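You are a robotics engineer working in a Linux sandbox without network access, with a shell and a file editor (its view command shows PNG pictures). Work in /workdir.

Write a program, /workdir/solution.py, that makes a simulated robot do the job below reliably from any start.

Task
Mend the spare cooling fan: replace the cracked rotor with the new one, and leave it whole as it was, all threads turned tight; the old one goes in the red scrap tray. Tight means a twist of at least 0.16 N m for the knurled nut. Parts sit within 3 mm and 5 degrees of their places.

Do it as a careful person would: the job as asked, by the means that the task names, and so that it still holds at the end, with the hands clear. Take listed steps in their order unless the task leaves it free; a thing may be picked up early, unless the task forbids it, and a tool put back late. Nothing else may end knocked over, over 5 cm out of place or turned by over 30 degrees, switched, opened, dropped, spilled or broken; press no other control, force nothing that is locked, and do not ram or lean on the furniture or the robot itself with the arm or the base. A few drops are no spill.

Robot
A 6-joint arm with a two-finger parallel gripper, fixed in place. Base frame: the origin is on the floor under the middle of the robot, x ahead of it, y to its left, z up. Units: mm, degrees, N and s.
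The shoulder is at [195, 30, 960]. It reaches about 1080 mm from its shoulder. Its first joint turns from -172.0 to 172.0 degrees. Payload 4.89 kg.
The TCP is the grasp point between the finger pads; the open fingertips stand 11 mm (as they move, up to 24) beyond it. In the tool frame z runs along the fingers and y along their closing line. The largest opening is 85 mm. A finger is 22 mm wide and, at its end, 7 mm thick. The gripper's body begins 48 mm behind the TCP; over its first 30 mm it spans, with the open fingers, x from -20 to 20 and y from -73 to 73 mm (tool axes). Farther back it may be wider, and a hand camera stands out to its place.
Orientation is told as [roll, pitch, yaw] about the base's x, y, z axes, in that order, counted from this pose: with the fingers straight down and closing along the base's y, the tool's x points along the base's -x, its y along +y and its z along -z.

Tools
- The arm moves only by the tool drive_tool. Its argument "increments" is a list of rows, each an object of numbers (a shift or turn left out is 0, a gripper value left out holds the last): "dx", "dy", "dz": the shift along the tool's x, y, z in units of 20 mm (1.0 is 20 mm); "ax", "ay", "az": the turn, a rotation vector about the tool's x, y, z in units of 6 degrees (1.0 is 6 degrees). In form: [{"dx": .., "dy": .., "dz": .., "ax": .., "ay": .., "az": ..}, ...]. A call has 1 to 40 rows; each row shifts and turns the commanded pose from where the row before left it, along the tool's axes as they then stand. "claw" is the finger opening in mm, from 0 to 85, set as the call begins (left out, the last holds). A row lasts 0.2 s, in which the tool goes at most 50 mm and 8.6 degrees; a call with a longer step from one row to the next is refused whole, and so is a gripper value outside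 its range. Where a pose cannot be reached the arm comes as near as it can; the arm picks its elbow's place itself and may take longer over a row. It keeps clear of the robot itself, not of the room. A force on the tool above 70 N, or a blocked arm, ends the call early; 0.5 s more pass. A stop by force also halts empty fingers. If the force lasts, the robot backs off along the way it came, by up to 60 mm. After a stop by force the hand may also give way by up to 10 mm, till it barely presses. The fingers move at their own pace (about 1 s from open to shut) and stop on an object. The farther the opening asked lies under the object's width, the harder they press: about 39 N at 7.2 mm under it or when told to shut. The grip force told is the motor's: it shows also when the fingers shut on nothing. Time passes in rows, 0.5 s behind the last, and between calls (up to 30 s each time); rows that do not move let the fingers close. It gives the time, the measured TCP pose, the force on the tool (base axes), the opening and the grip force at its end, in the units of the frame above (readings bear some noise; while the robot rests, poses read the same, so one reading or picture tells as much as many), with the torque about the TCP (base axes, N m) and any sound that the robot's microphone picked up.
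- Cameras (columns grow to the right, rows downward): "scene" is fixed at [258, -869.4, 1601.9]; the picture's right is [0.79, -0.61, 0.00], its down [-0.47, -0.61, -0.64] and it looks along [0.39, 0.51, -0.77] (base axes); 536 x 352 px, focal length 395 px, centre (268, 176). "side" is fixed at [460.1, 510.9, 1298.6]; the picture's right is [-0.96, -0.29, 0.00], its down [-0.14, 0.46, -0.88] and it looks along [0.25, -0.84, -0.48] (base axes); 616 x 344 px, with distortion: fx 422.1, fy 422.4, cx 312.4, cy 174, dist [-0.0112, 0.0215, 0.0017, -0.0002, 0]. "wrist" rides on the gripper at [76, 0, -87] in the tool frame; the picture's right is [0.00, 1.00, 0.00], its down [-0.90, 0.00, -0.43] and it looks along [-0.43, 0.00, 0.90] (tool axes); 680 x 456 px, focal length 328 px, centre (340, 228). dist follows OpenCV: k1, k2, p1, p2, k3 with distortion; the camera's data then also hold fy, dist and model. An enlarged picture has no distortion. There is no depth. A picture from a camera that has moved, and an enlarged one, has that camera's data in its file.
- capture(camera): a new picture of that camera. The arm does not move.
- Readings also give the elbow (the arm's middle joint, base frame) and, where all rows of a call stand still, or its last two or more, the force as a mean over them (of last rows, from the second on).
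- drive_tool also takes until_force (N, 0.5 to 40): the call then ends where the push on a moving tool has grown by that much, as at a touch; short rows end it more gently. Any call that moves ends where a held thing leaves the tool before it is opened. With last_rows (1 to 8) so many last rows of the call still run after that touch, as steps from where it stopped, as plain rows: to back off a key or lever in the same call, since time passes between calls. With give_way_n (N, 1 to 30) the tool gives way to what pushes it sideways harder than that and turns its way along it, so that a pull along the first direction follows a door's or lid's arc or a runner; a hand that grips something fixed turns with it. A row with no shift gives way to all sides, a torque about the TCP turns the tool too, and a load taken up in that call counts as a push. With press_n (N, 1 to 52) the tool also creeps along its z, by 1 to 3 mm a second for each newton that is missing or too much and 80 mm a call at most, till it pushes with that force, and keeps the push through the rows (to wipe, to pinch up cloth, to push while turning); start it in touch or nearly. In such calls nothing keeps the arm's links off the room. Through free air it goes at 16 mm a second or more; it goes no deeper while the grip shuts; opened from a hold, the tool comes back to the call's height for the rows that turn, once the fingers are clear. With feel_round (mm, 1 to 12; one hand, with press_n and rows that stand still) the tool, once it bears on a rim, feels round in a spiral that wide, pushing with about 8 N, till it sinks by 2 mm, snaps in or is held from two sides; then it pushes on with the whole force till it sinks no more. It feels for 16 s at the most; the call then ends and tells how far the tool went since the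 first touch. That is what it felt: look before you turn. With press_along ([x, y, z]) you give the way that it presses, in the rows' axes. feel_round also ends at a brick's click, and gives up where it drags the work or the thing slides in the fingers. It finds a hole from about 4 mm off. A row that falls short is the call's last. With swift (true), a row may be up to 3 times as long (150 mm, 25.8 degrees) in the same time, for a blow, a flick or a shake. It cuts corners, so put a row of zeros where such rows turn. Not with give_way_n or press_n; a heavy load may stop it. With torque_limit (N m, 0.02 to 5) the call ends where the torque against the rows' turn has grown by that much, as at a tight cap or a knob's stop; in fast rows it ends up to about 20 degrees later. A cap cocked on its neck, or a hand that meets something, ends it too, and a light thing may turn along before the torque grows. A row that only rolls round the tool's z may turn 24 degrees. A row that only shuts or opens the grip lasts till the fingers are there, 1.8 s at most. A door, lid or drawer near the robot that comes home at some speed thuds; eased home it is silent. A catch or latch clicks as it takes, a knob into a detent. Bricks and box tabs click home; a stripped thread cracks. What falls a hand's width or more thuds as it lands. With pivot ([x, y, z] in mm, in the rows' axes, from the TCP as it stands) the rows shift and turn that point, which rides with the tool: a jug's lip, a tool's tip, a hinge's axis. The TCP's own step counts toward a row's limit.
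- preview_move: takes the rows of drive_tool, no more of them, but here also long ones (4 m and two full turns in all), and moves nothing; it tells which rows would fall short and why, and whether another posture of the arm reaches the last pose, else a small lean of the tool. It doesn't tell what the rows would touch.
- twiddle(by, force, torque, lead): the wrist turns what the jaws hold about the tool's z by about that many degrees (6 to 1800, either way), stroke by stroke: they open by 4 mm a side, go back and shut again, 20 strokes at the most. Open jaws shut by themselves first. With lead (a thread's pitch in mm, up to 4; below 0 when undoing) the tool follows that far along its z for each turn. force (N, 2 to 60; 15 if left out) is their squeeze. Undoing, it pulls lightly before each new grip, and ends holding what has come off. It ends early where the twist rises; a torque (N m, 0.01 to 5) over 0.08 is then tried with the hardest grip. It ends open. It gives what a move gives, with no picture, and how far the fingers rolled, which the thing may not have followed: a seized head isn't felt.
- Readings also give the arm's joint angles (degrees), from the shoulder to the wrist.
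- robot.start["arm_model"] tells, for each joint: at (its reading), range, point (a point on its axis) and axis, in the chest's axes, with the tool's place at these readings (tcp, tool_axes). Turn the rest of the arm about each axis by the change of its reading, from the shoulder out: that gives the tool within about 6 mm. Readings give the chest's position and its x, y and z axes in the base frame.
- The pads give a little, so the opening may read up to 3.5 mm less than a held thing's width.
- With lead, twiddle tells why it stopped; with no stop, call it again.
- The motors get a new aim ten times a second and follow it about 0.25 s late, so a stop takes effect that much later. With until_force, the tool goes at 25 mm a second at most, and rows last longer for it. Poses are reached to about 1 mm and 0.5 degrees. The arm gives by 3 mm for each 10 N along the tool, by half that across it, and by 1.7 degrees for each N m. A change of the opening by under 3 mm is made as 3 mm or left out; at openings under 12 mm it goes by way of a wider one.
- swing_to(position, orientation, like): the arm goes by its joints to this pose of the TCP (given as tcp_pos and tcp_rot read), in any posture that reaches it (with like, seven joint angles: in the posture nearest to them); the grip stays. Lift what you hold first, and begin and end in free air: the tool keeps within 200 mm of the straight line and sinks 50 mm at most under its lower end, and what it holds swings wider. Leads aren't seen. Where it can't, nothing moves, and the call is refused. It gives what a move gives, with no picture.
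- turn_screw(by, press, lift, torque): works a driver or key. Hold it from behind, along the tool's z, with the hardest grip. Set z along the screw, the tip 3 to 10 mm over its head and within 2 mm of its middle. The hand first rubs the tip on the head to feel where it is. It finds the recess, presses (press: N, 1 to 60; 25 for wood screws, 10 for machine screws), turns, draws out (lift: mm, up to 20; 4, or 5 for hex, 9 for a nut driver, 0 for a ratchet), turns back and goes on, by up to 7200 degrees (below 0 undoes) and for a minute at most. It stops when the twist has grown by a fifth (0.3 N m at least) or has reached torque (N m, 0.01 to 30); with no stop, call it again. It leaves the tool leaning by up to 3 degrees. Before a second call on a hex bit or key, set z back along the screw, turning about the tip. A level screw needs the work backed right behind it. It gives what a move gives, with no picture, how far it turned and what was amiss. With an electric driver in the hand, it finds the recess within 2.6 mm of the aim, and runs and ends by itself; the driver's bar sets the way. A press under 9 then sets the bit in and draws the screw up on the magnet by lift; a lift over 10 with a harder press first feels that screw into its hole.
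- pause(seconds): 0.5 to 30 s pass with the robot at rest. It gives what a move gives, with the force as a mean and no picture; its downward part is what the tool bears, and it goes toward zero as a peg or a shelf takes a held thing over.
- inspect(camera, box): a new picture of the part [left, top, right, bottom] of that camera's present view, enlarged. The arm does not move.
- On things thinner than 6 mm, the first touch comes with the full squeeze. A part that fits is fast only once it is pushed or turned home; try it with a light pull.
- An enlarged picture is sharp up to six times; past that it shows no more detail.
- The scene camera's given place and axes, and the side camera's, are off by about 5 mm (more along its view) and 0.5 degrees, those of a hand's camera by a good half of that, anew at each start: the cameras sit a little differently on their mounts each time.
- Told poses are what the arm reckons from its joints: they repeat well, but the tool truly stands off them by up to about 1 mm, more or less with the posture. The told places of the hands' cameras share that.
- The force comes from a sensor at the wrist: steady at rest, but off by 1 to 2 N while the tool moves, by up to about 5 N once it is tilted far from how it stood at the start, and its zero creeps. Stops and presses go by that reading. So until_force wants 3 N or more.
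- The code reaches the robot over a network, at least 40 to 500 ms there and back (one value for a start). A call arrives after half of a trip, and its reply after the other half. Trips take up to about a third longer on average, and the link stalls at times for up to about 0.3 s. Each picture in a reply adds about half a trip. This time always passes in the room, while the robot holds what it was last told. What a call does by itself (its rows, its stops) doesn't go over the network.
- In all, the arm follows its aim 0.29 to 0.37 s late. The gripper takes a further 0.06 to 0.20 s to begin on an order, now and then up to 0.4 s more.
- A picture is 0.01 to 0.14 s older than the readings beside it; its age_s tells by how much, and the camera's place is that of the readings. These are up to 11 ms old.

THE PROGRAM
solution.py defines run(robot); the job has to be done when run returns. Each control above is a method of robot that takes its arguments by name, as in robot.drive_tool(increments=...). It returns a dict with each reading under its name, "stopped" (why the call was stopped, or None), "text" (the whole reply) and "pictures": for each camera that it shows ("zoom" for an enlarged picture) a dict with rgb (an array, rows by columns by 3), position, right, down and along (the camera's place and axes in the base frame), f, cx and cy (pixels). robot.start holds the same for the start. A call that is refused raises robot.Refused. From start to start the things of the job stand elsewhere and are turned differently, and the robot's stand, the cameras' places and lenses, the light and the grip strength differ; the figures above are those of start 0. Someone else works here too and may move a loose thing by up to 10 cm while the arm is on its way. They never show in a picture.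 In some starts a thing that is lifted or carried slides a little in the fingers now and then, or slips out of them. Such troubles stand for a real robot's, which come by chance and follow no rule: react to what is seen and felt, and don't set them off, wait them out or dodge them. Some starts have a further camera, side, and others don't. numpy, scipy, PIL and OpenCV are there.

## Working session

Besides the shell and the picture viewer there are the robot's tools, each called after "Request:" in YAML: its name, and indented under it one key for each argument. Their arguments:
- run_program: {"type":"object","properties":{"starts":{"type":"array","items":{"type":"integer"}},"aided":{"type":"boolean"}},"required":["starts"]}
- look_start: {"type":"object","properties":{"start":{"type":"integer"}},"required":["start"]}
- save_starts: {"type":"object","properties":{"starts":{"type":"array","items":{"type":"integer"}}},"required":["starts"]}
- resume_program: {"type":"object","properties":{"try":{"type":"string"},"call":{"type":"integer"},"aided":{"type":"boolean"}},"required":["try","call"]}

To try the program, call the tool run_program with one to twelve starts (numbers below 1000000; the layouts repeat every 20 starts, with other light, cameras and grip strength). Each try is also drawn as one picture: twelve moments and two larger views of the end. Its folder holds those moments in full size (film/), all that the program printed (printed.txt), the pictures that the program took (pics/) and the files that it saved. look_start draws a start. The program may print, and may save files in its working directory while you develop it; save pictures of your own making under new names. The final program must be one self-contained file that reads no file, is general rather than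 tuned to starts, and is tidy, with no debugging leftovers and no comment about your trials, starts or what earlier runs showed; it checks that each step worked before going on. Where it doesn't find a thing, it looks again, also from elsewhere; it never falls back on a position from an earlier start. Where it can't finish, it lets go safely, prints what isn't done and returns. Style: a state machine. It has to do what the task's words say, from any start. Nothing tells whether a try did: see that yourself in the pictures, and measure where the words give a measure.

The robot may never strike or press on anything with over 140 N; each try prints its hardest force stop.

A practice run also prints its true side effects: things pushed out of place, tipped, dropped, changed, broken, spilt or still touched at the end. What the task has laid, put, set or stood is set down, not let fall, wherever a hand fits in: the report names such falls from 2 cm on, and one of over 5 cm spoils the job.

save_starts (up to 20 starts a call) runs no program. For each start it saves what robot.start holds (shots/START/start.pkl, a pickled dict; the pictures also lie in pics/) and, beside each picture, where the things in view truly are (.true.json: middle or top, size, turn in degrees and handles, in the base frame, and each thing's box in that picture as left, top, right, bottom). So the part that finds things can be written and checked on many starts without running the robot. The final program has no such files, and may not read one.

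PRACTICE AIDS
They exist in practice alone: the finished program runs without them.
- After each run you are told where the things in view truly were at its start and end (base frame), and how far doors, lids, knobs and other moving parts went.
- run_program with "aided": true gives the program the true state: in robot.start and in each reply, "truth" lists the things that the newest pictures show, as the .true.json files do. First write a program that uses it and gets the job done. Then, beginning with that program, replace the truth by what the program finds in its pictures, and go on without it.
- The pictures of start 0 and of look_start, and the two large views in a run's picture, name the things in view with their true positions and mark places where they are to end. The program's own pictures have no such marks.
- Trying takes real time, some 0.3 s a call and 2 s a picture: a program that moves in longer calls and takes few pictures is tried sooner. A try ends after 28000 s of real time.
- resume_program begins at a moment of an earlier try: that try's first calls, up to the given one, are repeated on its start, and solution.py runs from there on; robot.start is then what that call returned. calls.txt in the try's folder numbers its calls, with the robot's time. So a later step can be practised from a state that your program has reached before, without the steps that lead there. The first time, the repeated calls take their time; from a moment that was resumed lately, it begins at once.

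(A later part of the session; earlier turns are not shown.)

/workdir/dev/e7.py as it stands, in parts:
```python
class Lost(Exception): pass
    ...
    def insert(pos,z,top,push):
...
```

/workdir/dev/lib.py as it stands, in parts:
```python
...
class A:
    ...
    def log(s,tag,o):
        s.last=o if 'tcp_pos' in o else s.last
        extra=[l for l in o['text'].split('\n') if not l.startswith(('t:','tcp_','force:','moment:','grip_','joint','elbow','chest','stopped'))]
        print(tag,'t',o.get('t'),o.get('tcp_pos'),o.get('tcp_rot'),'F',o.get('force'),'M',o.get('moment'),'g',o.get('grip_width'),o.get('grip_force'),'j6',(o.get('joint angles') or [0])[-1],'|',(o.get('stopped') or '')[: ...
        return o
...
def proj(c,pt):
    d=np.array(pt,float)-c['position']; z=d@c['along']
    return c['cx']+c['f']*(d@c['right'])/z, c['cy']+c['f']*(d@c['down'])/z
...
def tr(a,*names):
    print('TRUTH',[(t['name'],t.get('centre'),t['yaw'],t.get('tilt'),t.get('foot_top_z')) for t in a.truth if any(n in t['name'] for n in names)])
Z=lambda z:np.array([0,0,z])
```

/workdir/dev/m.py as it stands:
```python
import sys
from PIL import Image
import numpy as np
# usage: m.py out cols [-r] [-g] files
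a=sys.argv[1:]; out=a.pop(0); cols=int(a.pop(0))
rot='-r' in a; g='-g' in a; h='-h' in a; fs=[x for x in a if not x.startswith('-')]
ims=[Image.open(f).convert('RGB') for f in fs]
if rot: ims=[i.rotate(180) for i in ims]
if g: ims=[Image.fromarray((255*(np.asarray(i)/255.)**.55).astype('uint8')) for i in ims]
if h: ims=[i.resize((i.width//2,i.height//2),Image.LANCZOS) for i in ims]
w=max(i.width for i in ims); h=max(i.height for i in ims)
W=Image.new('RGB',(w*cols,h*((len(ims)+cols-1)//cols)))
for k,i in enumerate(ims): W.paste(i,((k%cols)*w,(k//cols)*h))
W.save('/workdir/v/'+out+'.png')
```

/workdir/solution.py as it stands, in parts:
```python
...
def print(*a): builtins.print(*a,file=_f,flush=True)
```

```bash
cd /workdir/runs; python3 - <<'EOF'
import glob,re
nom={'hc':-23,'hg':-17,'hn':-19,'hr':-18,'ho':-19}
for d in sorted(glob.glob('011_*')):
    L=open(d+'/log.txt').read().split('\n'); print('==',d,[l.split()[-1] for l in L if l.startswith('HAND')][0])
    for i,l in enumerate(L):
        if l.startswith('HAND'):
            m=re.match(r'HAND (\w+) \[(.*)\] (\S+)',l); v=[float(x) for x in m[2].split()]
            if m[1][:2]=='ho': v[0]-=3.3; v[1]+=3.3
            if abs(v[0])>1.6 or abs(v[1])>1.6 or abs(v[2]-nom[m[1][:2]])>1.6 or float(m[3])>0: print('  ',l)
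        elif l.startswith(('MOVED','TORQ','DONE')): print('  ',l[:150])
        elif l.startswith('LOST'): print('  ',L[i-2][:150],'\n  ',L[i-1][:260],'\n  ',l[:40])
    print('   heard',re.findall(r"heard: ([^']*)",'\n'.join(L)))
EOF
```

```text
== 011_start1 41.6
   claw 20 t 303.0 [650.7, -307.1, 800.1] [-0.2, -11.9, -45.0] F [0.1, 0.1, 0.3] M [0.14, -0.09, 0.07] g 37.9 42.1 j6 6.4 |  ['mean force: [-0.05, -0.23, 
   go [ 650.7 -306.7  850. ] t 305.1 [650.7, -306.9, 837.1] [-0.3, -12.0, -45.0] F [-1.0, -0.5, -0.6] M [0.06, -0.13, 0.02] g 19.9 0.0 j6 6.4 | stopped in row 8: the held thing left the tool; the commanded pose is now the measured one  
   LOST t: 305.1
   heard ['pop', 'pop', 'pop']
== 011_start10 38.9
   HAND hob [  3.7  -2.6 -22.8] 0 -92.0 38.1 38.9
   MOVED new rotor [871. 195.   0.] [798. 251.   0.] 7.0 0
   HAND hra [  0.1   0.9 -19.4] 1 7.0 37.8 38.8
   HAND hra [  0.1   0.9 -19.4] 1 7.0 37.8 38.8 
   go [ 754. -160.  875.] t 406.1 [783.6, 115.7, 875.7] [0.0, 0.0, 0.0] F [-1.0, -0.7, 0.5] M [0.08, -0.17, -0.01] g 20.5 0.1 j6 -1.5 | stopped in row 4: the held thing left the tool; the commanded pose is now the measured one  
   LOST t: 406.1
   heard ['pop', 'pop', 'pop']
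== 011_start12 36.0
   TORQ [0.22, 0.22, 0.25, 0.3, 0.31, 0.31, 0.32, 0.43]
   HAND hcap0c [ -0.4   0.  -22.7] 1 -150.0 21.4 35.7
   HAND hcap0d [ -0.1  -0.7 -22.1] 5 -90.0 21.4 36.0
   HAND hcap2c [ -0.9   0.3 -23.3] 1 -30.0 21.4 36.0
   HAND hcap2d [ -0.4   0.2 -22.8] 1 -90.0 21.4 35.7
   DONE
   heard ['pop', 'pop', 'pop', 'snap', 'snap', 'snap']
== 011_start15 39.0
   HAND hcap1b [ -0.6   0.5 -23. ] 2 -90.0 21.5 38.6
   HAND hgb [  0.7   0.3 -16.4] 1 -90.0 40.0 39.0
   HAND hob [  3.5  -3.2 -24.9] 0 -89.0 38.1 39.1
   HAND hra [ -0.2   0.2 -17.3] 1 76.0 36.6 38.6
   TORQ [0.2, 0.22, 0.25, 0.28, 0.28, 0.27, 0.3, 0.55]
   DONE
   heard ['pop', 'pop', 'pop', 'snap', 'snap', 'snap']
== 011_start2 43.6
   HAND hcap1a [ -1.1   1.1 -22.6] 1 -90.0 21.6 43.7
   HAND hcap1b [ -0.2   0.2 -22.8] 1 -90.0 21.6 43.5
   HAND hcap2a [  0.5   0.4 -23.7] 1 -90.0 21.6 43.6
   HAND hob [  3.7  -2.9 -19.3] 1 -89.0 38.1 43.7
   TORQ [0.21, 0.22, 0.26, 0.27, 0.3, 0.31, 0.31, 0.3, 0.48]
   MOVED wire guard [ 329. -539.    0.] [ 296. -477.    0.] -90.0 0
   DONE
   heard ['pop', 'pop', 'pop', 'snap', 'snap', 'snap']
== 011_start3 41.5
   HAND hoa [  3.4  -3.4 -19.1] 0 -90.0 38.0 41.5 
   go [ 600.7 -476.7  875. ] t 305.2 [600.1, -332.6, 875.9] [0.2, -12.2, -45.0] F [1.0, -0.4, -0.2] M [0.03, 0.14, -0.07] g 20.1 0.0 j6 1.2 | stopped in row 5: the held thing left the tool; the commanded pose is now the measured one  
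   LOST t: 305.2
   heard ['pop', 'pop', 'pop']
== 011_start4 37.0
   HAND hcap2b [ -0.9   0.6 -23.4] 1 -30.0 21.7 37.0
   HAND hoa [  3.5  -3.6 -19. ] 1 -90.0 38.1 36.9
   TORQ [0.22, 0.23, 0.26, 0.29, 0.3, 0.32, 0.29, 0.32, 0.61]
   DONE
   heard ['pop', 'pop', 'pop', 'snap', 'snap', 'snap']
== 011_start5 39.2
   TORQ [0.22, 0.24, 0.25, 0.29, 0.31, 0.31, 0.32, 0.31, 0.72]
   HAND hcap0d [ -0.2   0.8 -23.6] 1 -90.0 21.6 38.9
   DONE
   heard ['pop', 'pop', 'pop', 'snap', 'snap', 'snap']
== 011_start6 43.0
   HAND hcap0b [  0.   -0.2 -24.3] 1 -150.0 21.6 43.3
   HAND hnb [  1.9   0.2 -18.1] 0 -157.0 27.5 42.4
   HAND hoa [  4.3  -3.  -19.8] 1 -90.0 38.1 42.5
   HAND hob [  5.1  -2.7 -19.3] 1 -90.0 38.1 43.2
   TORQ [0.18, 0.18, 0.22, 0.23, 0.28, 0.28, 0.26, 0.27, 0.52]
   HAND hgd [ -0.5   1.  -16.7] 1 -90.0 40.0 43.1
   DONE
   heard ['pop', 'pop', 'pop', 'snap', 'snap', 'snap']
== 011_start7 35.7
   TORQ [0.22, 0.23, 0.24, 0.25, 0.27, 0.28, 0.28, 0.57]
   HAND hgc [-1.000e-01  8.000e-01 -1.153e+02] 0 -89.0 20.2 0.0
   HAND hgd [-1.000e-01  8.000e-01 -1.153e+02] 0 -89.0 20.2 0.0
   go [ 604. -210.  834.] t 568.5 [411.4, -328.7, 853.2] [-6.2, 0.5, 122.2] F [-0.5, 0.2, 0.2] M [-0.04, -0.08, -0.02] g 20.2 0.1 j6 175.3 |   
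   go [ 604. -210.  830.] t 570.2 [412.0, -328.9, 849.0] [-6.2, 0.5, 122.2] F [0.1, -0.2, -0.4] M [0.02, -0.01, 0.0] g 20.2 0.0 j6 175.3 |  ['mean force: [0.19, -0.22, -0.37]'] 
   LOST stuck
   heard ['pop', 'pop', 'pop']
== 011_start8 36.1
   TORQ [0.19, 0.18, 0.2, 0.25, 0.27, 0.3, 0.28, 0.27, 0.46]
   DONE
   heard ['pop', 'pop', 'pop', 'snap', 'snap', 'snap']
== 011_start9 39.1
   HAND hnd [  0.2   0.5 -19.6] 1 -45.0 27.6 38.8
   TORQ [0.19, 0.2, 0.23, 0.25, 0.29, 0.3, 0.28, 0.3, 0.64]
   DONE
   heard ['pop', 'pop', 'pop', 'snap', 'snap', 'snap']
```

```bash
cd /workdir/runs; grep -l DONE 011*/log.txt | wc -l; grep -A6 TORQ 011_start7/log.txt | cut -c1-330; python3 ../dev/m.py a 3 011_start3/lost.png 011_start3/lost_scene.png 011_start10/lost.png 011_start15/hoa.png 011_start15/hob.png 011_start12/hcap0d.png  011_start12/sur0.png 011_start2/sur1.png 011_start6/sur2.png; cat 011_start10/printed.txt | head
```

```text
8
TORQ [0.22, 0.23, 0.24, 0.25, 0.27, 0.28, 0.28, 0.57]
claw 50 t 511.0 [603.6, -210.2, 814.8] [0.0, 0.1, 177.8] F [-0.4, -0.2, -0.2] M [0.01, -0.07, -0.02] g 50.0 0.1 j6 147.7 |  ['mean force: [-0.27, -0.32, -0.16]']
go [ 604. -210.  880.] t 512.6 [603.2, -210.2, 879.7] [0.0, 0.1, 177.8] F [-0.5, -0.1, -0.3] M [0.01, -0.1, -0.04] g 50.0 0.1 j6 147.7 |  ['mean force: [-0.84, 0.24, -0.12]']
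go [ 604. -210.  880.] t 514.1 [604.5, -209.6, 880.0] [0.0, 0.1, 178.8] F [-0.2, -0.2, -0.8] M [0.04, -0.05, 0.0] g 50.0 0.1 j6 146.8 |  ['mean force: [-0.26, -0.01, -0.74]']
go [ 329. -390.  890.] t 516.7 [549.2, -246.8, 881.6] [-0.2, 0.0, 143.8] F [-0.4, 0.1, 0.0] M [0.0, -0.05, -0.04] g 55.1 0.0 j6 175.2 |  ['out of reach, approached as far as the arm can: row 6 (row 6: joint 6 at its end (1 is at the shoulder); short by 9.0 mm and 6.0 degrees)']
go [ 329. -390.  890.] t 517.8 [547.0, -248.1, 882.3] [-0.2, -0.1, 143.3] F [0.0, 0.1, 0.1] M [-0.01, 0.0, -0.03] g 55.1 0.0 j6 175.4 |  ['out of reach, approached as far as the arm can: row 1 (row 1: joint 6 at its end (1 is at the shoulder); short by 10.0 mm and 6.0 degrees)']
go [ 329. -390.  832.] t 520.9 [329.4, -390.3, 831.4] [-0.4, 0.0, 143.3] F [0.3, -0.2, 0.2] M [0.03, 0.03, -0.02] g 55.1 0.0 j6 144.7 |  ['mean force: [-0.42, -0.4, -0.14]']
```

View /workdir/v/a.png

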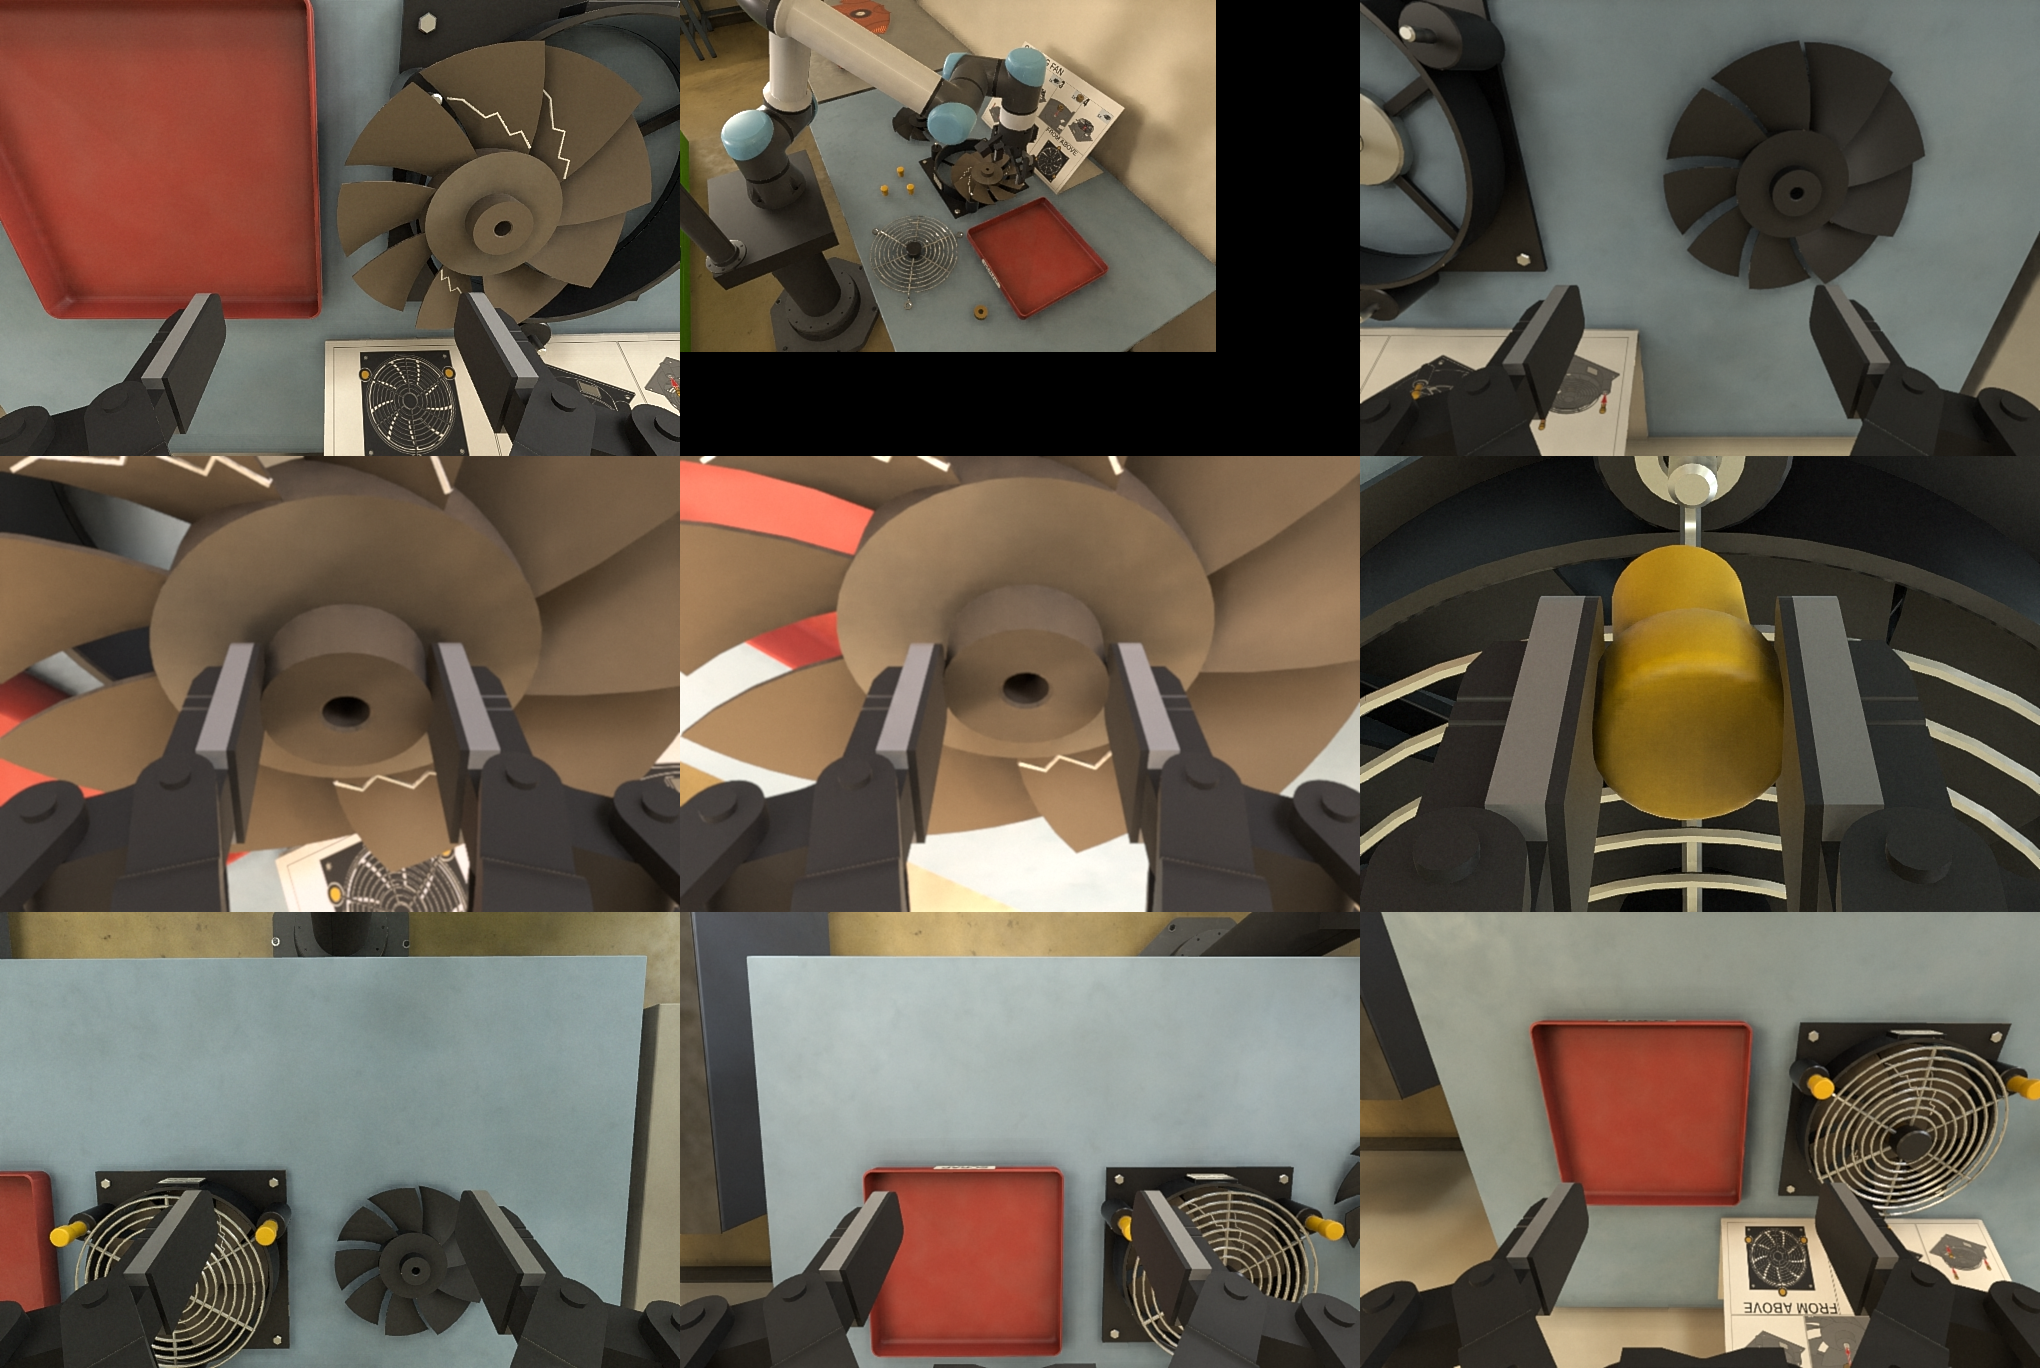

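```bash
cd /workdir
cat runs/002_start0/pics/016_zoom.json runs/002_start0/pics/015_wrist.json; echo
cat > dev/p1_vision.py <<'EOF'
"""Replace the cracked rotor of the spare cooling fan.

Units are mm, degrees, N and N m.  A part's frame has its origin in the middle of
the part's top face and z up its axis.
"""
from collections import Counter, namedtuple

import cv2
import numpy as np
from scipy import ndimage
from scipy.optimize import least_squares
from scipy.spatial.transform import Rotation

UP = np.array([0.0, 0.0, 1.0])
FINGERS_DOWN = np.diag([-1.0, 1.0, -1.0])


# ---------------------------------------------------------------- geometry

def unit(v):
    return v / (np.linalg.norm(v, axis=-1, keepdims=True) + 1e-12)


def rotation(vector):
    return Rotation.from_rotvec(vector, degrees=True).as_matrix()


def spin(angle):
    return rotation(UP * angle)


def angle_between(a, b):
    return float(np.degrees(np.arccos(np.clip(unit(a) @ unit(b), -1, 1))))


def swing(a, b):
    """The shortest turn that takes direction a to direction b."""
    return rotation(unit(np.cross(a, b)) * angle_between(a, b))


def wrap(angle, period=360.0):
    return (angle + period / 2) % period - period / 2


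def bearing(v):
    return float(np.degrees(np.arctan2(v[1], v[0])))


def at_height(p, z):
    return np.array([p[0], p[1], z], float)


def apart(a, b):
    """Distance as seen from above."""
    return float(np.hypot(a[0] - b[0], a[1] - b[1]))


def circle(radius, z=0.0, count=48, centre=(0.0, 0.0)):
    a = np.arange(count) * 2 * np.pi / count
    return np.c_[centre[0] + radius * np.cos(a), centre[1] + radius * np.sin(a), np.full(count, z)]


class Pose(namedtuple("Pose", "p R")):
    """A frame: its origin p and its axes, the columns of R."""

    def __matmul__(self, other):
        return Pose(self.p + self.R @ other.p, self.R @ other.R)

    def inverse(self):
        return Pose(-self.R.T @ self.p, self.R.T)

    def apply(self, points):
        return points @ self.R.T + self.p

    def shifted(self, by):
        return Pose(self.p + by, self.R)

    def at_height(self, z):
        return Pose(at_height(self.p, z), self.R)

    def nudged(self, change):
        """Shifted by change[:3] and turned about its own origin by change[3:]."""
        return Pose(self.p + change[:3], rotation(change[3:]) @ self.R)

    @property
    def axis(self):
        return self.R[:, 2]

    @property
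    def tilt(self):
        return angle_between(self.axis, UP)

    @property
    def yaw(self):
        return bearing(swing(self.axis, UP) @ self.R[:, 0])


def upright(p, yaw=0.0):
    return Pose(np.array(p, float), spin(yaw))


IDENTITY = upright([0, 0, 0])


# ---------------------------------------------------------------- pictures

def tip_reach(opening):
    """How far the fingertips stand beyond the TCP."""
    return float(np.interp(opening, [0, 22, 36, 50, 68, 85], [23.6, 23.8, 22.9, 20.8, 16.7, 10.8]))


def inside(outline, pixels, margin=0.0):
    """Which pixels lie in the convex hull of the outline, grown by the margin."""
    hull = cv2.convexHull(outline.astype(np.float32))[:, 0].astype(float)
    along = unit(np.roll(hull, -1, axis=0) - hull)
    outward = np.c_[along[:, 1], -along[:, 0]]
    return (pixels @ outward.T - (hull * outward).sum(1)).max(1) < margin


def sample(image, pixels):
    grid = pixels.astype(np.float32)
    return cv2.remap(image, grid[..., 0], grid[..., 1], cv2.INTER_LINEAR)


class View:
    """A picture with its camera, and the part of it that the gripper leaves clear."""

    def __init__(self, picture, mount=IDENTITY, tool=None, opening=85.0):
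        self.rgb = np.asarray(picture["rgb"], np.float32)
        axes = np.array([picture[k] for k in ("right", "down", "along")], float).T
        self.told = Pose(np.array(picture["position"], float), Rotation.from_matrix(axes).as_matrix())
        self.camera = self.told @ mount
        self.f = float(picture["f"])
        self.centre = np.array([picture["cx"], picture["cy"]], float) - 0.5
        self.clear = np.zeros(self.rgb.shape[:2], np.float32)
        self.clear[3:-3, 3:-3] = 1
        self._channels = {}
        if tool is not None:
            self._hide_gripper(tool, opening)

    def _hide_gripper(self, tool, opening):
        half, tip = opening / 2 - 0.6, tip_reach(opening) + 1
        sections = [[(12, half, half + 9, tip), (12, half, half + 9, tip - 40)],
                    [(9, half + 5, half + 17, tip - 2), (9, half + 5, half + 20, tip - 30)],
                    [(15, half + 1, half + 24, tip - 28), (21, half - 1, half + 36, tip - 42),
                     (21, min(half - 1, 14), 73, -50)]]
        blocks = [[(sx * x, side * y, z) for x, y0, y1, z in block for y in (y0, y1) for sx in (-1, 1)]
                  for block in sections for side in (-1, 1)]
        blocks.append([(x, y, z) for x in (-32, 20) for y in (-45, 45) for z in (-48, -70)])
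        for block in blocks:
            pixels = self.project(tool.apply(np.array(block, float))).clip(-20000, 20000)
            cv2.fillConvexPoly(self.clear, cv2.convexHull(np.round(pixels).astype(np.int32)), 0)

    def project(self, points, camera=None):
        camera = camera or self.camera
        local = (points - camera.p) @ camera.R
        return self.centre + self.f * local[..., :2] / np.maximum(local[..., 2:], 1.0)

    def hit(self, pixel, z):
        """Where the ray of a pixel meets the level z."""
        ray = self.camera.R @ np.r_[(np.asarray(pixel) - self.centre) / self.f, 1]
        return self.camera.p + ray * (z - self.camera.p[2]) / min(ray[2], -1e-6)

    def scale(self, point):
        """Pixels to a millimetre at the point."""
        return self.f / max((point - self.camera.p) @ self.camera.axis, 20.0)

    def shows(self, pixels):
        return sample(self.clear, pixels[None])[0] > 0.99

    def channel(self, name):
        if name not in self._channels:
            r, g, b = np.moveaxis(self.rgb, -1, 0)
            image = {"yellow": lambda: (r + g) / 2 - b,
                     "red": lambda: r - g,
                     "shade": lambda: 60 * np.log(self.rgb + 20)}[name]()
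            self._channels[name] = np.atleast_3d(cv2.GaussianBlur(image, (0, 0), 0.9))
        return self._channels[name]

    def plan(self, image, centre, half, cell):
        """The image laid on the level of centre, where it is valid, and the cells' places."""
        steps = np.arange(-half, half + cell / 2, cell)
        x, y = np.meshgrid(centre[0] + steps, centre[1] + steps)
        places = np.stack([x, y, np.full_like(x, centre[2])], -1)
        pixels = self.project(places)
        return sample(image, pixels), sample(self.clear, pixels) > 0.99, places


def edge_field(image, valid, floor):
    """Edge directions as doubled angles, of length near 1 on any clear edge."""
    gy, gx = np.gradient(np.atleast_3d(image), axis=(0, 1))
    xx, yy, xy = (gx * gx).mean(-1), (gy * gy).mean(-1), (gx * gy).mean(-1)
    weight = ndimage.binary_erosion(valid, iterations=2) / (xx + yy + floor ** 2)
    return np.dstack([(xx - yy) * weight, 2 * xy * weight]).astype(np.float32)


# ---------------------------------------------------------------- the parts

def rim(radius, z=0.0, count=48, centre=(0.0, 0.0), wire=0.0):
    """Points and tangents along a round edge, or along a wire of that half thickness."""
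    points = circle(radius, z, count, centre)
    return np.c_[points, np.cross(UP, circle(1, 0, count)), np.full(count, wire)]


def spoke(angle, radii, z, wire):
    way = spin(angle)[:, 0]
    return np.array([np.r_[way * r + UP * z, way, wire] for r in radii])


class Shape:
    """What a camera sees of a part: the outlines of convex solids, and other edges."""

    def __init__(self, channel, solids, lines=()):
        self.channel, self.solids = channel, solids
        lines = np.vstack(lines) if len(lines) else np.zeros((0, 7))
        far_sides = lines[lines[:, 6] > 0] * [1, 1, 1, -1, -1, -1, 1]
        self.lines = np.vstack([lines, far_sides])

    def edges(self, view, pose):
        """Visible edge points in the part's frame, and their normals in the picture."""
        eye = pose.inverse().apply(view.camera.p)
        outlines = [view.project(pose.apply(solid)) for solid in self.solids]
        points, tangents = self.lines[:, :3], self.lines[:, 3:6]
        points = points + unit(np.cross(tangents, eye - points)) * self.lines[:, 6:]
        groups = [(points, tangents, None)]
        for index, (solid, outline) in enumerate(zip(self.solids, outlines)):
            order = cv2.convexHull(outline.astype(np.float32), returnPoints=False)[:, 0]
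            order = np.r_[order, order[0]]
            length = np.r_[0, np.cumsum(np.linalg.norm(np.diff(outline[order], axis=0), axis=1))]
            marks = np.linspace(0, length[-1], 64, endpoint=False)
            border = np.stack([np.interp(marks, length, c) for c in solid[order].T], -1)
            groups.append((border, unit(np.roll(border, -1, 0) - np.roll(border, 1, 0)), index))
        found, normals = [], []
        for points, tangents, own in groups:
            if not len(points):
                continue
            pixels = view.project(pose.apply(points))
            along = unit(view.project(pose.apply(points + 0.1 * tangents)) - pixels)
            keep = view.shows(pixels)
            on_top = (points[:, 2] > -0.1) & (eye[2] > 10) & (own is None)
            for index, outline in enumerate(outlines):
                if index != own:
                    keep &= on_top | ~inside(outline, pixels, 1.0)
            found.append(points[keep])
            normals.append(np.c_[along[:, 1], -along[:, 0]][keep])
        return np.vstack(found), np.vstack(normals)


def turned(*profile):
    """A convex solid of revolution from (radius, z) pairs."""
    return np.vstack([circle(radius, z) for radius, z in profile])


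# ---------------------------------------------------------------- fitting

def match_edges(shape, view, pose, span):
    """Pair the shape's edge points with picture edges up to span mm across them.

    Returns the points, the pixels found, the normals and which of them found an edge.
    """
    points, normals = shape.edges(view, pose)
    if not len(points):
        return points, normals, normals, np.zeros(0, bool)
    pixels = view.project(pose.apply(points))
    reach = max(span * view.scale(pose.p), 2.5)
    offsets = np.arange(-np.ceil(reach) - 1, np.ceil(reach) + 1.1, 0.5)
    across = pixels[:, None] + offsets[:, None] * normals[:, None]
    along = np.c_[-normals[:, 1], normals[:, 0]][:, None]
    image = view.channel(shape.channel)
    profile = np.mean([np.atleast_3d(sample(image, across + k * along)) for k in (-2, -1, 0, 1, 2)], 0)
    slope = np.sqrt(((profile[:, 2:] - profile[:, :-2]) ** 2).mean(-1))
    before, here, after = slope[:, :-2], slope[:, 1:-1], slope[:, 2:]
    offsets = offsets[2:-2]
    floor = 0.8 if shape.channel == "shade" else 2.5
    peak = (here >= before) & (here > after) & (here > floor) & (sample(view.clear, across)[:, 2:-2] > 0.99)
    merit = peak * here ** 0.7 * np.exp(-(offsets / reach) ** 2)
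    pick = np.arange(len(points)), merit.argmax(1)
    bend = np.minimum(before[pick] - 2 * here[pick] + after[pick], -1e-6)
    shift = offsets[pick[1]] + 0.25 * ((before[pick] - after[pick]) / bend).clip(-1, 1)
    return points, pixels + shift[:, None] * normals, normals, merit[pick] > 0


def misfit(view, pose, match, camera=None):
    """How far, in mm, each matched edge point lies from its edge."""
    points, pixels, normals, found = match
    gap = ((view.project(pose.apply(points), camera) - pixels) * normals).sum(1)
    return gap[found] / view.scale(pose.p)


def agreement(shape, views, pose):
    """The share of the shape's visible edges that the pictures bear out."""
    good = total = 0
    for view in views:
        match = match_edges(shape, view, pose, 1.5)
        good += (np.abs(misfit(view, pose, match)) < max(0.5, 0.7 / view.scale(pose.p))).sum()
        total += len(match[0])
    return good / max(total, 40)


def soften(gaps, width):
    """Residuals whose squares grow only slowly beyond the width."""
    return np.sign(gaps) * np.sqrt(np.log1p((gaps / width) ** 2))


ANY_POSE = (50, 50, 50, 30, 30, 30)
LEVEL = (50, 50, 0, 0, 0, 30)
HEIGHT_ONLY = (0, 0, 50, 0, 0, 0)


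def fit(shape, views, guess, freedom=ANY_POSE, spans=(4, 3, 2, 1.5, 1, 1)):
    """Draw the shape onto the pictures' edges; returns its pose and their agreement.

    freedom tells how far the guess may be off: three shifts and three turns, base axes.
    """
    freedom = np.array(freedom, float)
    basis = np.eye(6)[:, freedom > 0]
    change = np.zeros(basis.shape[1])
    for span in spans:
        matches = [match_edges(shape, view, guess.nudged(basis @ change), span) for view in views]

        def residuals(x):
            pose = guess.nudged(basis @ x)
            gaps = np.concatenate([misfit(view, pose, match) for view, match in zip(views, matches)])
            return np.r_[soften(gaps, span / 3), 2 * x / freedom[freedom > 0]]

        change = least_squares(residuals, change, max_nfev=12).x
    pose = guess.nudged(basis @ change)
    return pose, agreement(shape, views, pose)


def calibrate(shape, views, places):
    """Find how the wrist camera truly sits, from like parts seen under several wrist turns.

    Returns the correction to the told camera pose and the parts' places.
    """
    def unpack(x):
        shifts = np.c_[x[7:].reshape(-1, 2), np.full(len(places), x[6])]
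        return IDENTITY.nudged(x[:6]), [upright(p) for p in places + shifts]

    x = np.zeros(7 + 2 * len(places))
    seen = [(view, index, fit(shape, [view], upright(place), LEVEL, (10, 8, 5, 3, 2, 1)))
            for view in views for index, place in enumerate(places)]
    seen = [(view, index, pose) for view, index, (pose, score) in seen if score > 0.5]
    for width in (5, 1, 0.3, 0.3):
        matches = [match_edges(shape, view, pose, 1.2) for view, _, pose in seen]

        def residuals(x):
            mount, poses = unpack(x)
            gaps = [misfit(view, poses[index], match, view.told @ mount)
                    for (view, index, _), match in zip(seen, matches)]
            return np.r_[soften(np.concatenate(gaps + [[]]), width) * width / 0.3, x[:3] / 3, x[3:6] / 0.4]

        x = least_squares(residuals, x, max_nfev=25).x
        mount, poses = unpack(x)
        for view in views:
            view.camera = view.told @ mount
        seen = [(view, index, poses[index]) for view, index, _ in seen]
    return mount, np.array([pose.p for pose in poses])
EOF
cat > dev/t.py <<'EOF'
import sys,pickle,glob,json,time; sys.path.insert(0,'/workdir/dev')
import numpy as np, cv2
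from PIL import Image
np.set_printoptions(precision=2,suppress=True,linewidth=170)
exec(''.join(open(f).read() for f in sorted(glob.glob('/workdir/dev/p[0-9]_*.py'))))
def load(f,mount=IDENTITY,w=85):
    d=pickle.load(open(f,'rb'))
    tool=Pose(np.array(d['tcp'],float),Rotation.from_euler('xyz',d['rot'],degrees=True).as_matrix()@FINGERS_DOWN)
    v=View(d['p'],mount,tool,d.get('w',w)); v.truth=d['truth']; v.tool=tool; return v
def draw(v,items=(),mask=True):
    im=(255*(v.rgb/255)**.6).astype('uint8')
    if mask:
        c,_=cv2.findContours((v.clear>.5).astype('uint8'),cv2.RETR_LIST,cv2.CHAIN_APPROX_NONE); cv2.drawContours(im,c,-1,(0,160,255),1)
    for sh,pose in items:
        for u in v.project(pose.apply(sh.edges(v,pose)[0])): cv2.circle(im,tuple(int(round(x*16)) for x in u),14,(255,0,0),-1,cv2.LINE_AA,4)
    return im
def mont(ims,cols=2,out='a',s=1):
    ims=[Image.fromarray(i) for i in ims]; ims=[i.resize((int(i.width*s),int(i.height*s)),Image.LANCZOS) for i in ims]
    w=max(i.width for i in ims); h=max(i.height for i in ims)
    W=Image.new('RGB',(w*cols,h*((len(ims)+cols-1)//cols)))
    for k,i in enumerate(ims): W.paste(i,((k%cols)*w,(k//cols)*h))
    W.save(f'/workdir/v/{out}.png')
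def tops(v,name): return [np.array([*(t['handles'][0] if 'handles' in t else t['centre'])[:2],t['foot_top_z'][1]],float) for t in v.truth if t['name']==name and 'centre' in t]
RUNS=sorted(glob.glob('/workdir/runs/011_start*'))
EOF
cat > dev/t1.py <<'EOF'
from t import *
CAP=Shape('yellow',[turned((9,0),(10.4,-.6),(11,-2),(11,-9),(10.4,-10.4),(9,-11)),turned((8.5,-11),(8.5,-29))])
M={}
for d in RUNS:
    vs=[load(f'{d}/cal{i}.pkl') for i in range(4)]
    P=np.array(tops(vs[0],'retaining cap')); t0=time.time()
    m,Q=calibrate(CAP,vs,P+[1,-1,2]); M[d]=m
    print(d[-7:],m.p,Rotation.from_matrix(m.R).as_rotvec(degrees=True),(Q-P).ravel(),np.linalg.norm(Q-Q.mean(0),axis=1),round(np.mean([agreement(CAP,vs,upright(q)) for q in Q]),2),round(time.time()-t0,1))
ims=[draw(vs[1],[(CAP,upright(q)) for q in Q])]
for n,w in (('cap0_z',45),('pcap0_z',40),('hcap0a',21.6)):
    v=load(f'{d}/{n}.pkl',m,w); c=min(tops(v,'retaining cap'),key=lambda p:apart(p,v.tool.p)); p,s=fit(CAP,[v],upright(c)); print(p.p-c,p.tilt,s); ims.append(draw(v,[(CAP,p)]))
mont(ims)
EOF
cd dev; python3 t1.py
```

```text
{"position": [610.2, -194.6, 955.7], "right": [-0.0003, 1.0, -0.0031], "down": [0.9023, 0.0016, 0.4311], "along": [0.431, -0.0026, -0.9023], "f": 1487.6, "cx": 335.5, "cy": 191.7, "age_s": 0.055}{"position": [610.1, -194.2, 955.6], "right": [-0.0004, 1.0, -0.0042], "down": [0.9021, 0.0022, 0.4317], "along": [0.4316, -0.0036, -0.9021], "f": 328.1, "cx": 340.0, "cy": 228.0, "age_s": 0.047}
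_start1 [ -0.46   3.23 -11.7 ] [0.01 0.04 0.58] [ 1.24  0.17 11.65  0.01  1.73 11.65 -0.67 -0.17 11.65] [135.05 135.05 135.04] 0.88 0.6
start10 [  1.07   3.16 -11.54] [0.07 0.1  0.29] [ 0.47 -2.3  10.81  0.3  -0.3  10.81 -1.41 -1.63 10.81] [134.69 134.67 134.75] 0.87 0.5
start12 [ 1.14  7.18 -6.5 ] [-0.    0.08 -0.18] [ 0.31  0.68 12.69 -1.31  0.73 12.69 -0.6  -0.95 12.69] [134.85 134.85 134.95] 0.88 0.5
start15 [-1.42  2.11 -7.71] [-0.22 -0.   -0.06] [-0.05 -0.97  6.36 -0.52 -1.12  6.36 -0.62 -1.32  6.36] [134.35 134.04 134.23] 0.76 0.5
_start2 [  0.57   4.69 -10.36] [-0.33  0.29 -0.14] [ 0.96 -0.16 11.72 -0.58 -0.63 11.72  0.56 -1.78 11.72] [134.65 134.6  134.64] 0.9 0.6
_start3 [ 1.12  1.31 -9.41] [-0.15 -0.33  0.69] [-0.43 -0.51 12.7   0.93  1.21 12.7  -1.33  1.45 12.7 ] [133.85 133.78 133.85] 0.89 0.5
_start4 [-0.15  3.94 -7.39] [ 0.02 -0.05 -0.19] [-0.14  0.25  5.46  0.31 -0.65  5.46  0.59  0.26  5.46] [133.61 133.41 133.53] 0.89 0.4
_start5 [  2.3    1.37 -11.23] [ 0.27 -0.34  0.64] [ 0.5  -2.84  7.48  1.34  0.64  7.48 -2.2  -0.38  7.48] [134.64 134.54 134.6 ] 0.86 0.5
_start6 [-0.76  7.36 -7.41] [-0.03 -0.11  0.3 ] [-0.26 -1.76  7.87  0.3  -0.05  7.87 -1.14 -0.57  7.87] [134.11 134.28 134.16] 0.87 0.5
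_start7 [-0.9   3.25 -7.15] [-0.13  0.14  0.26] [-0.04 -0.14  8.11 -0.4   1.01  8.11 -1.03 -0.04  8.11] [134.45 134.55 134.5 ] 0.93 0.5
_start8 [ 0.56  2.69 -9.56] [ 0.35 -0.38  0.01] [ 0.25 -1.36  6.65 -0.29 -0.91  6.65 -0.6  -1.59  6.65] [134.46 134.33 134.42] 0.91 0.5
_start9 [-0.26  5.59 -6.9 ] [ 0.32 -0.22 -0.2 ] [ 0.25  0.94  8.47 -0.66  0.47  8.47  0.2  -0.07  8.47] [134.32 134.27 134.27] 0.91 0.5
[-0.24 -0.11 10.68] 3.1660856543643416 0.9868421052631579
[-0.53  0.72  9.55] 0.49838913471560986 1.0
[-0.55 -0.22  9.91] 1.0652233717900248 1.0
```

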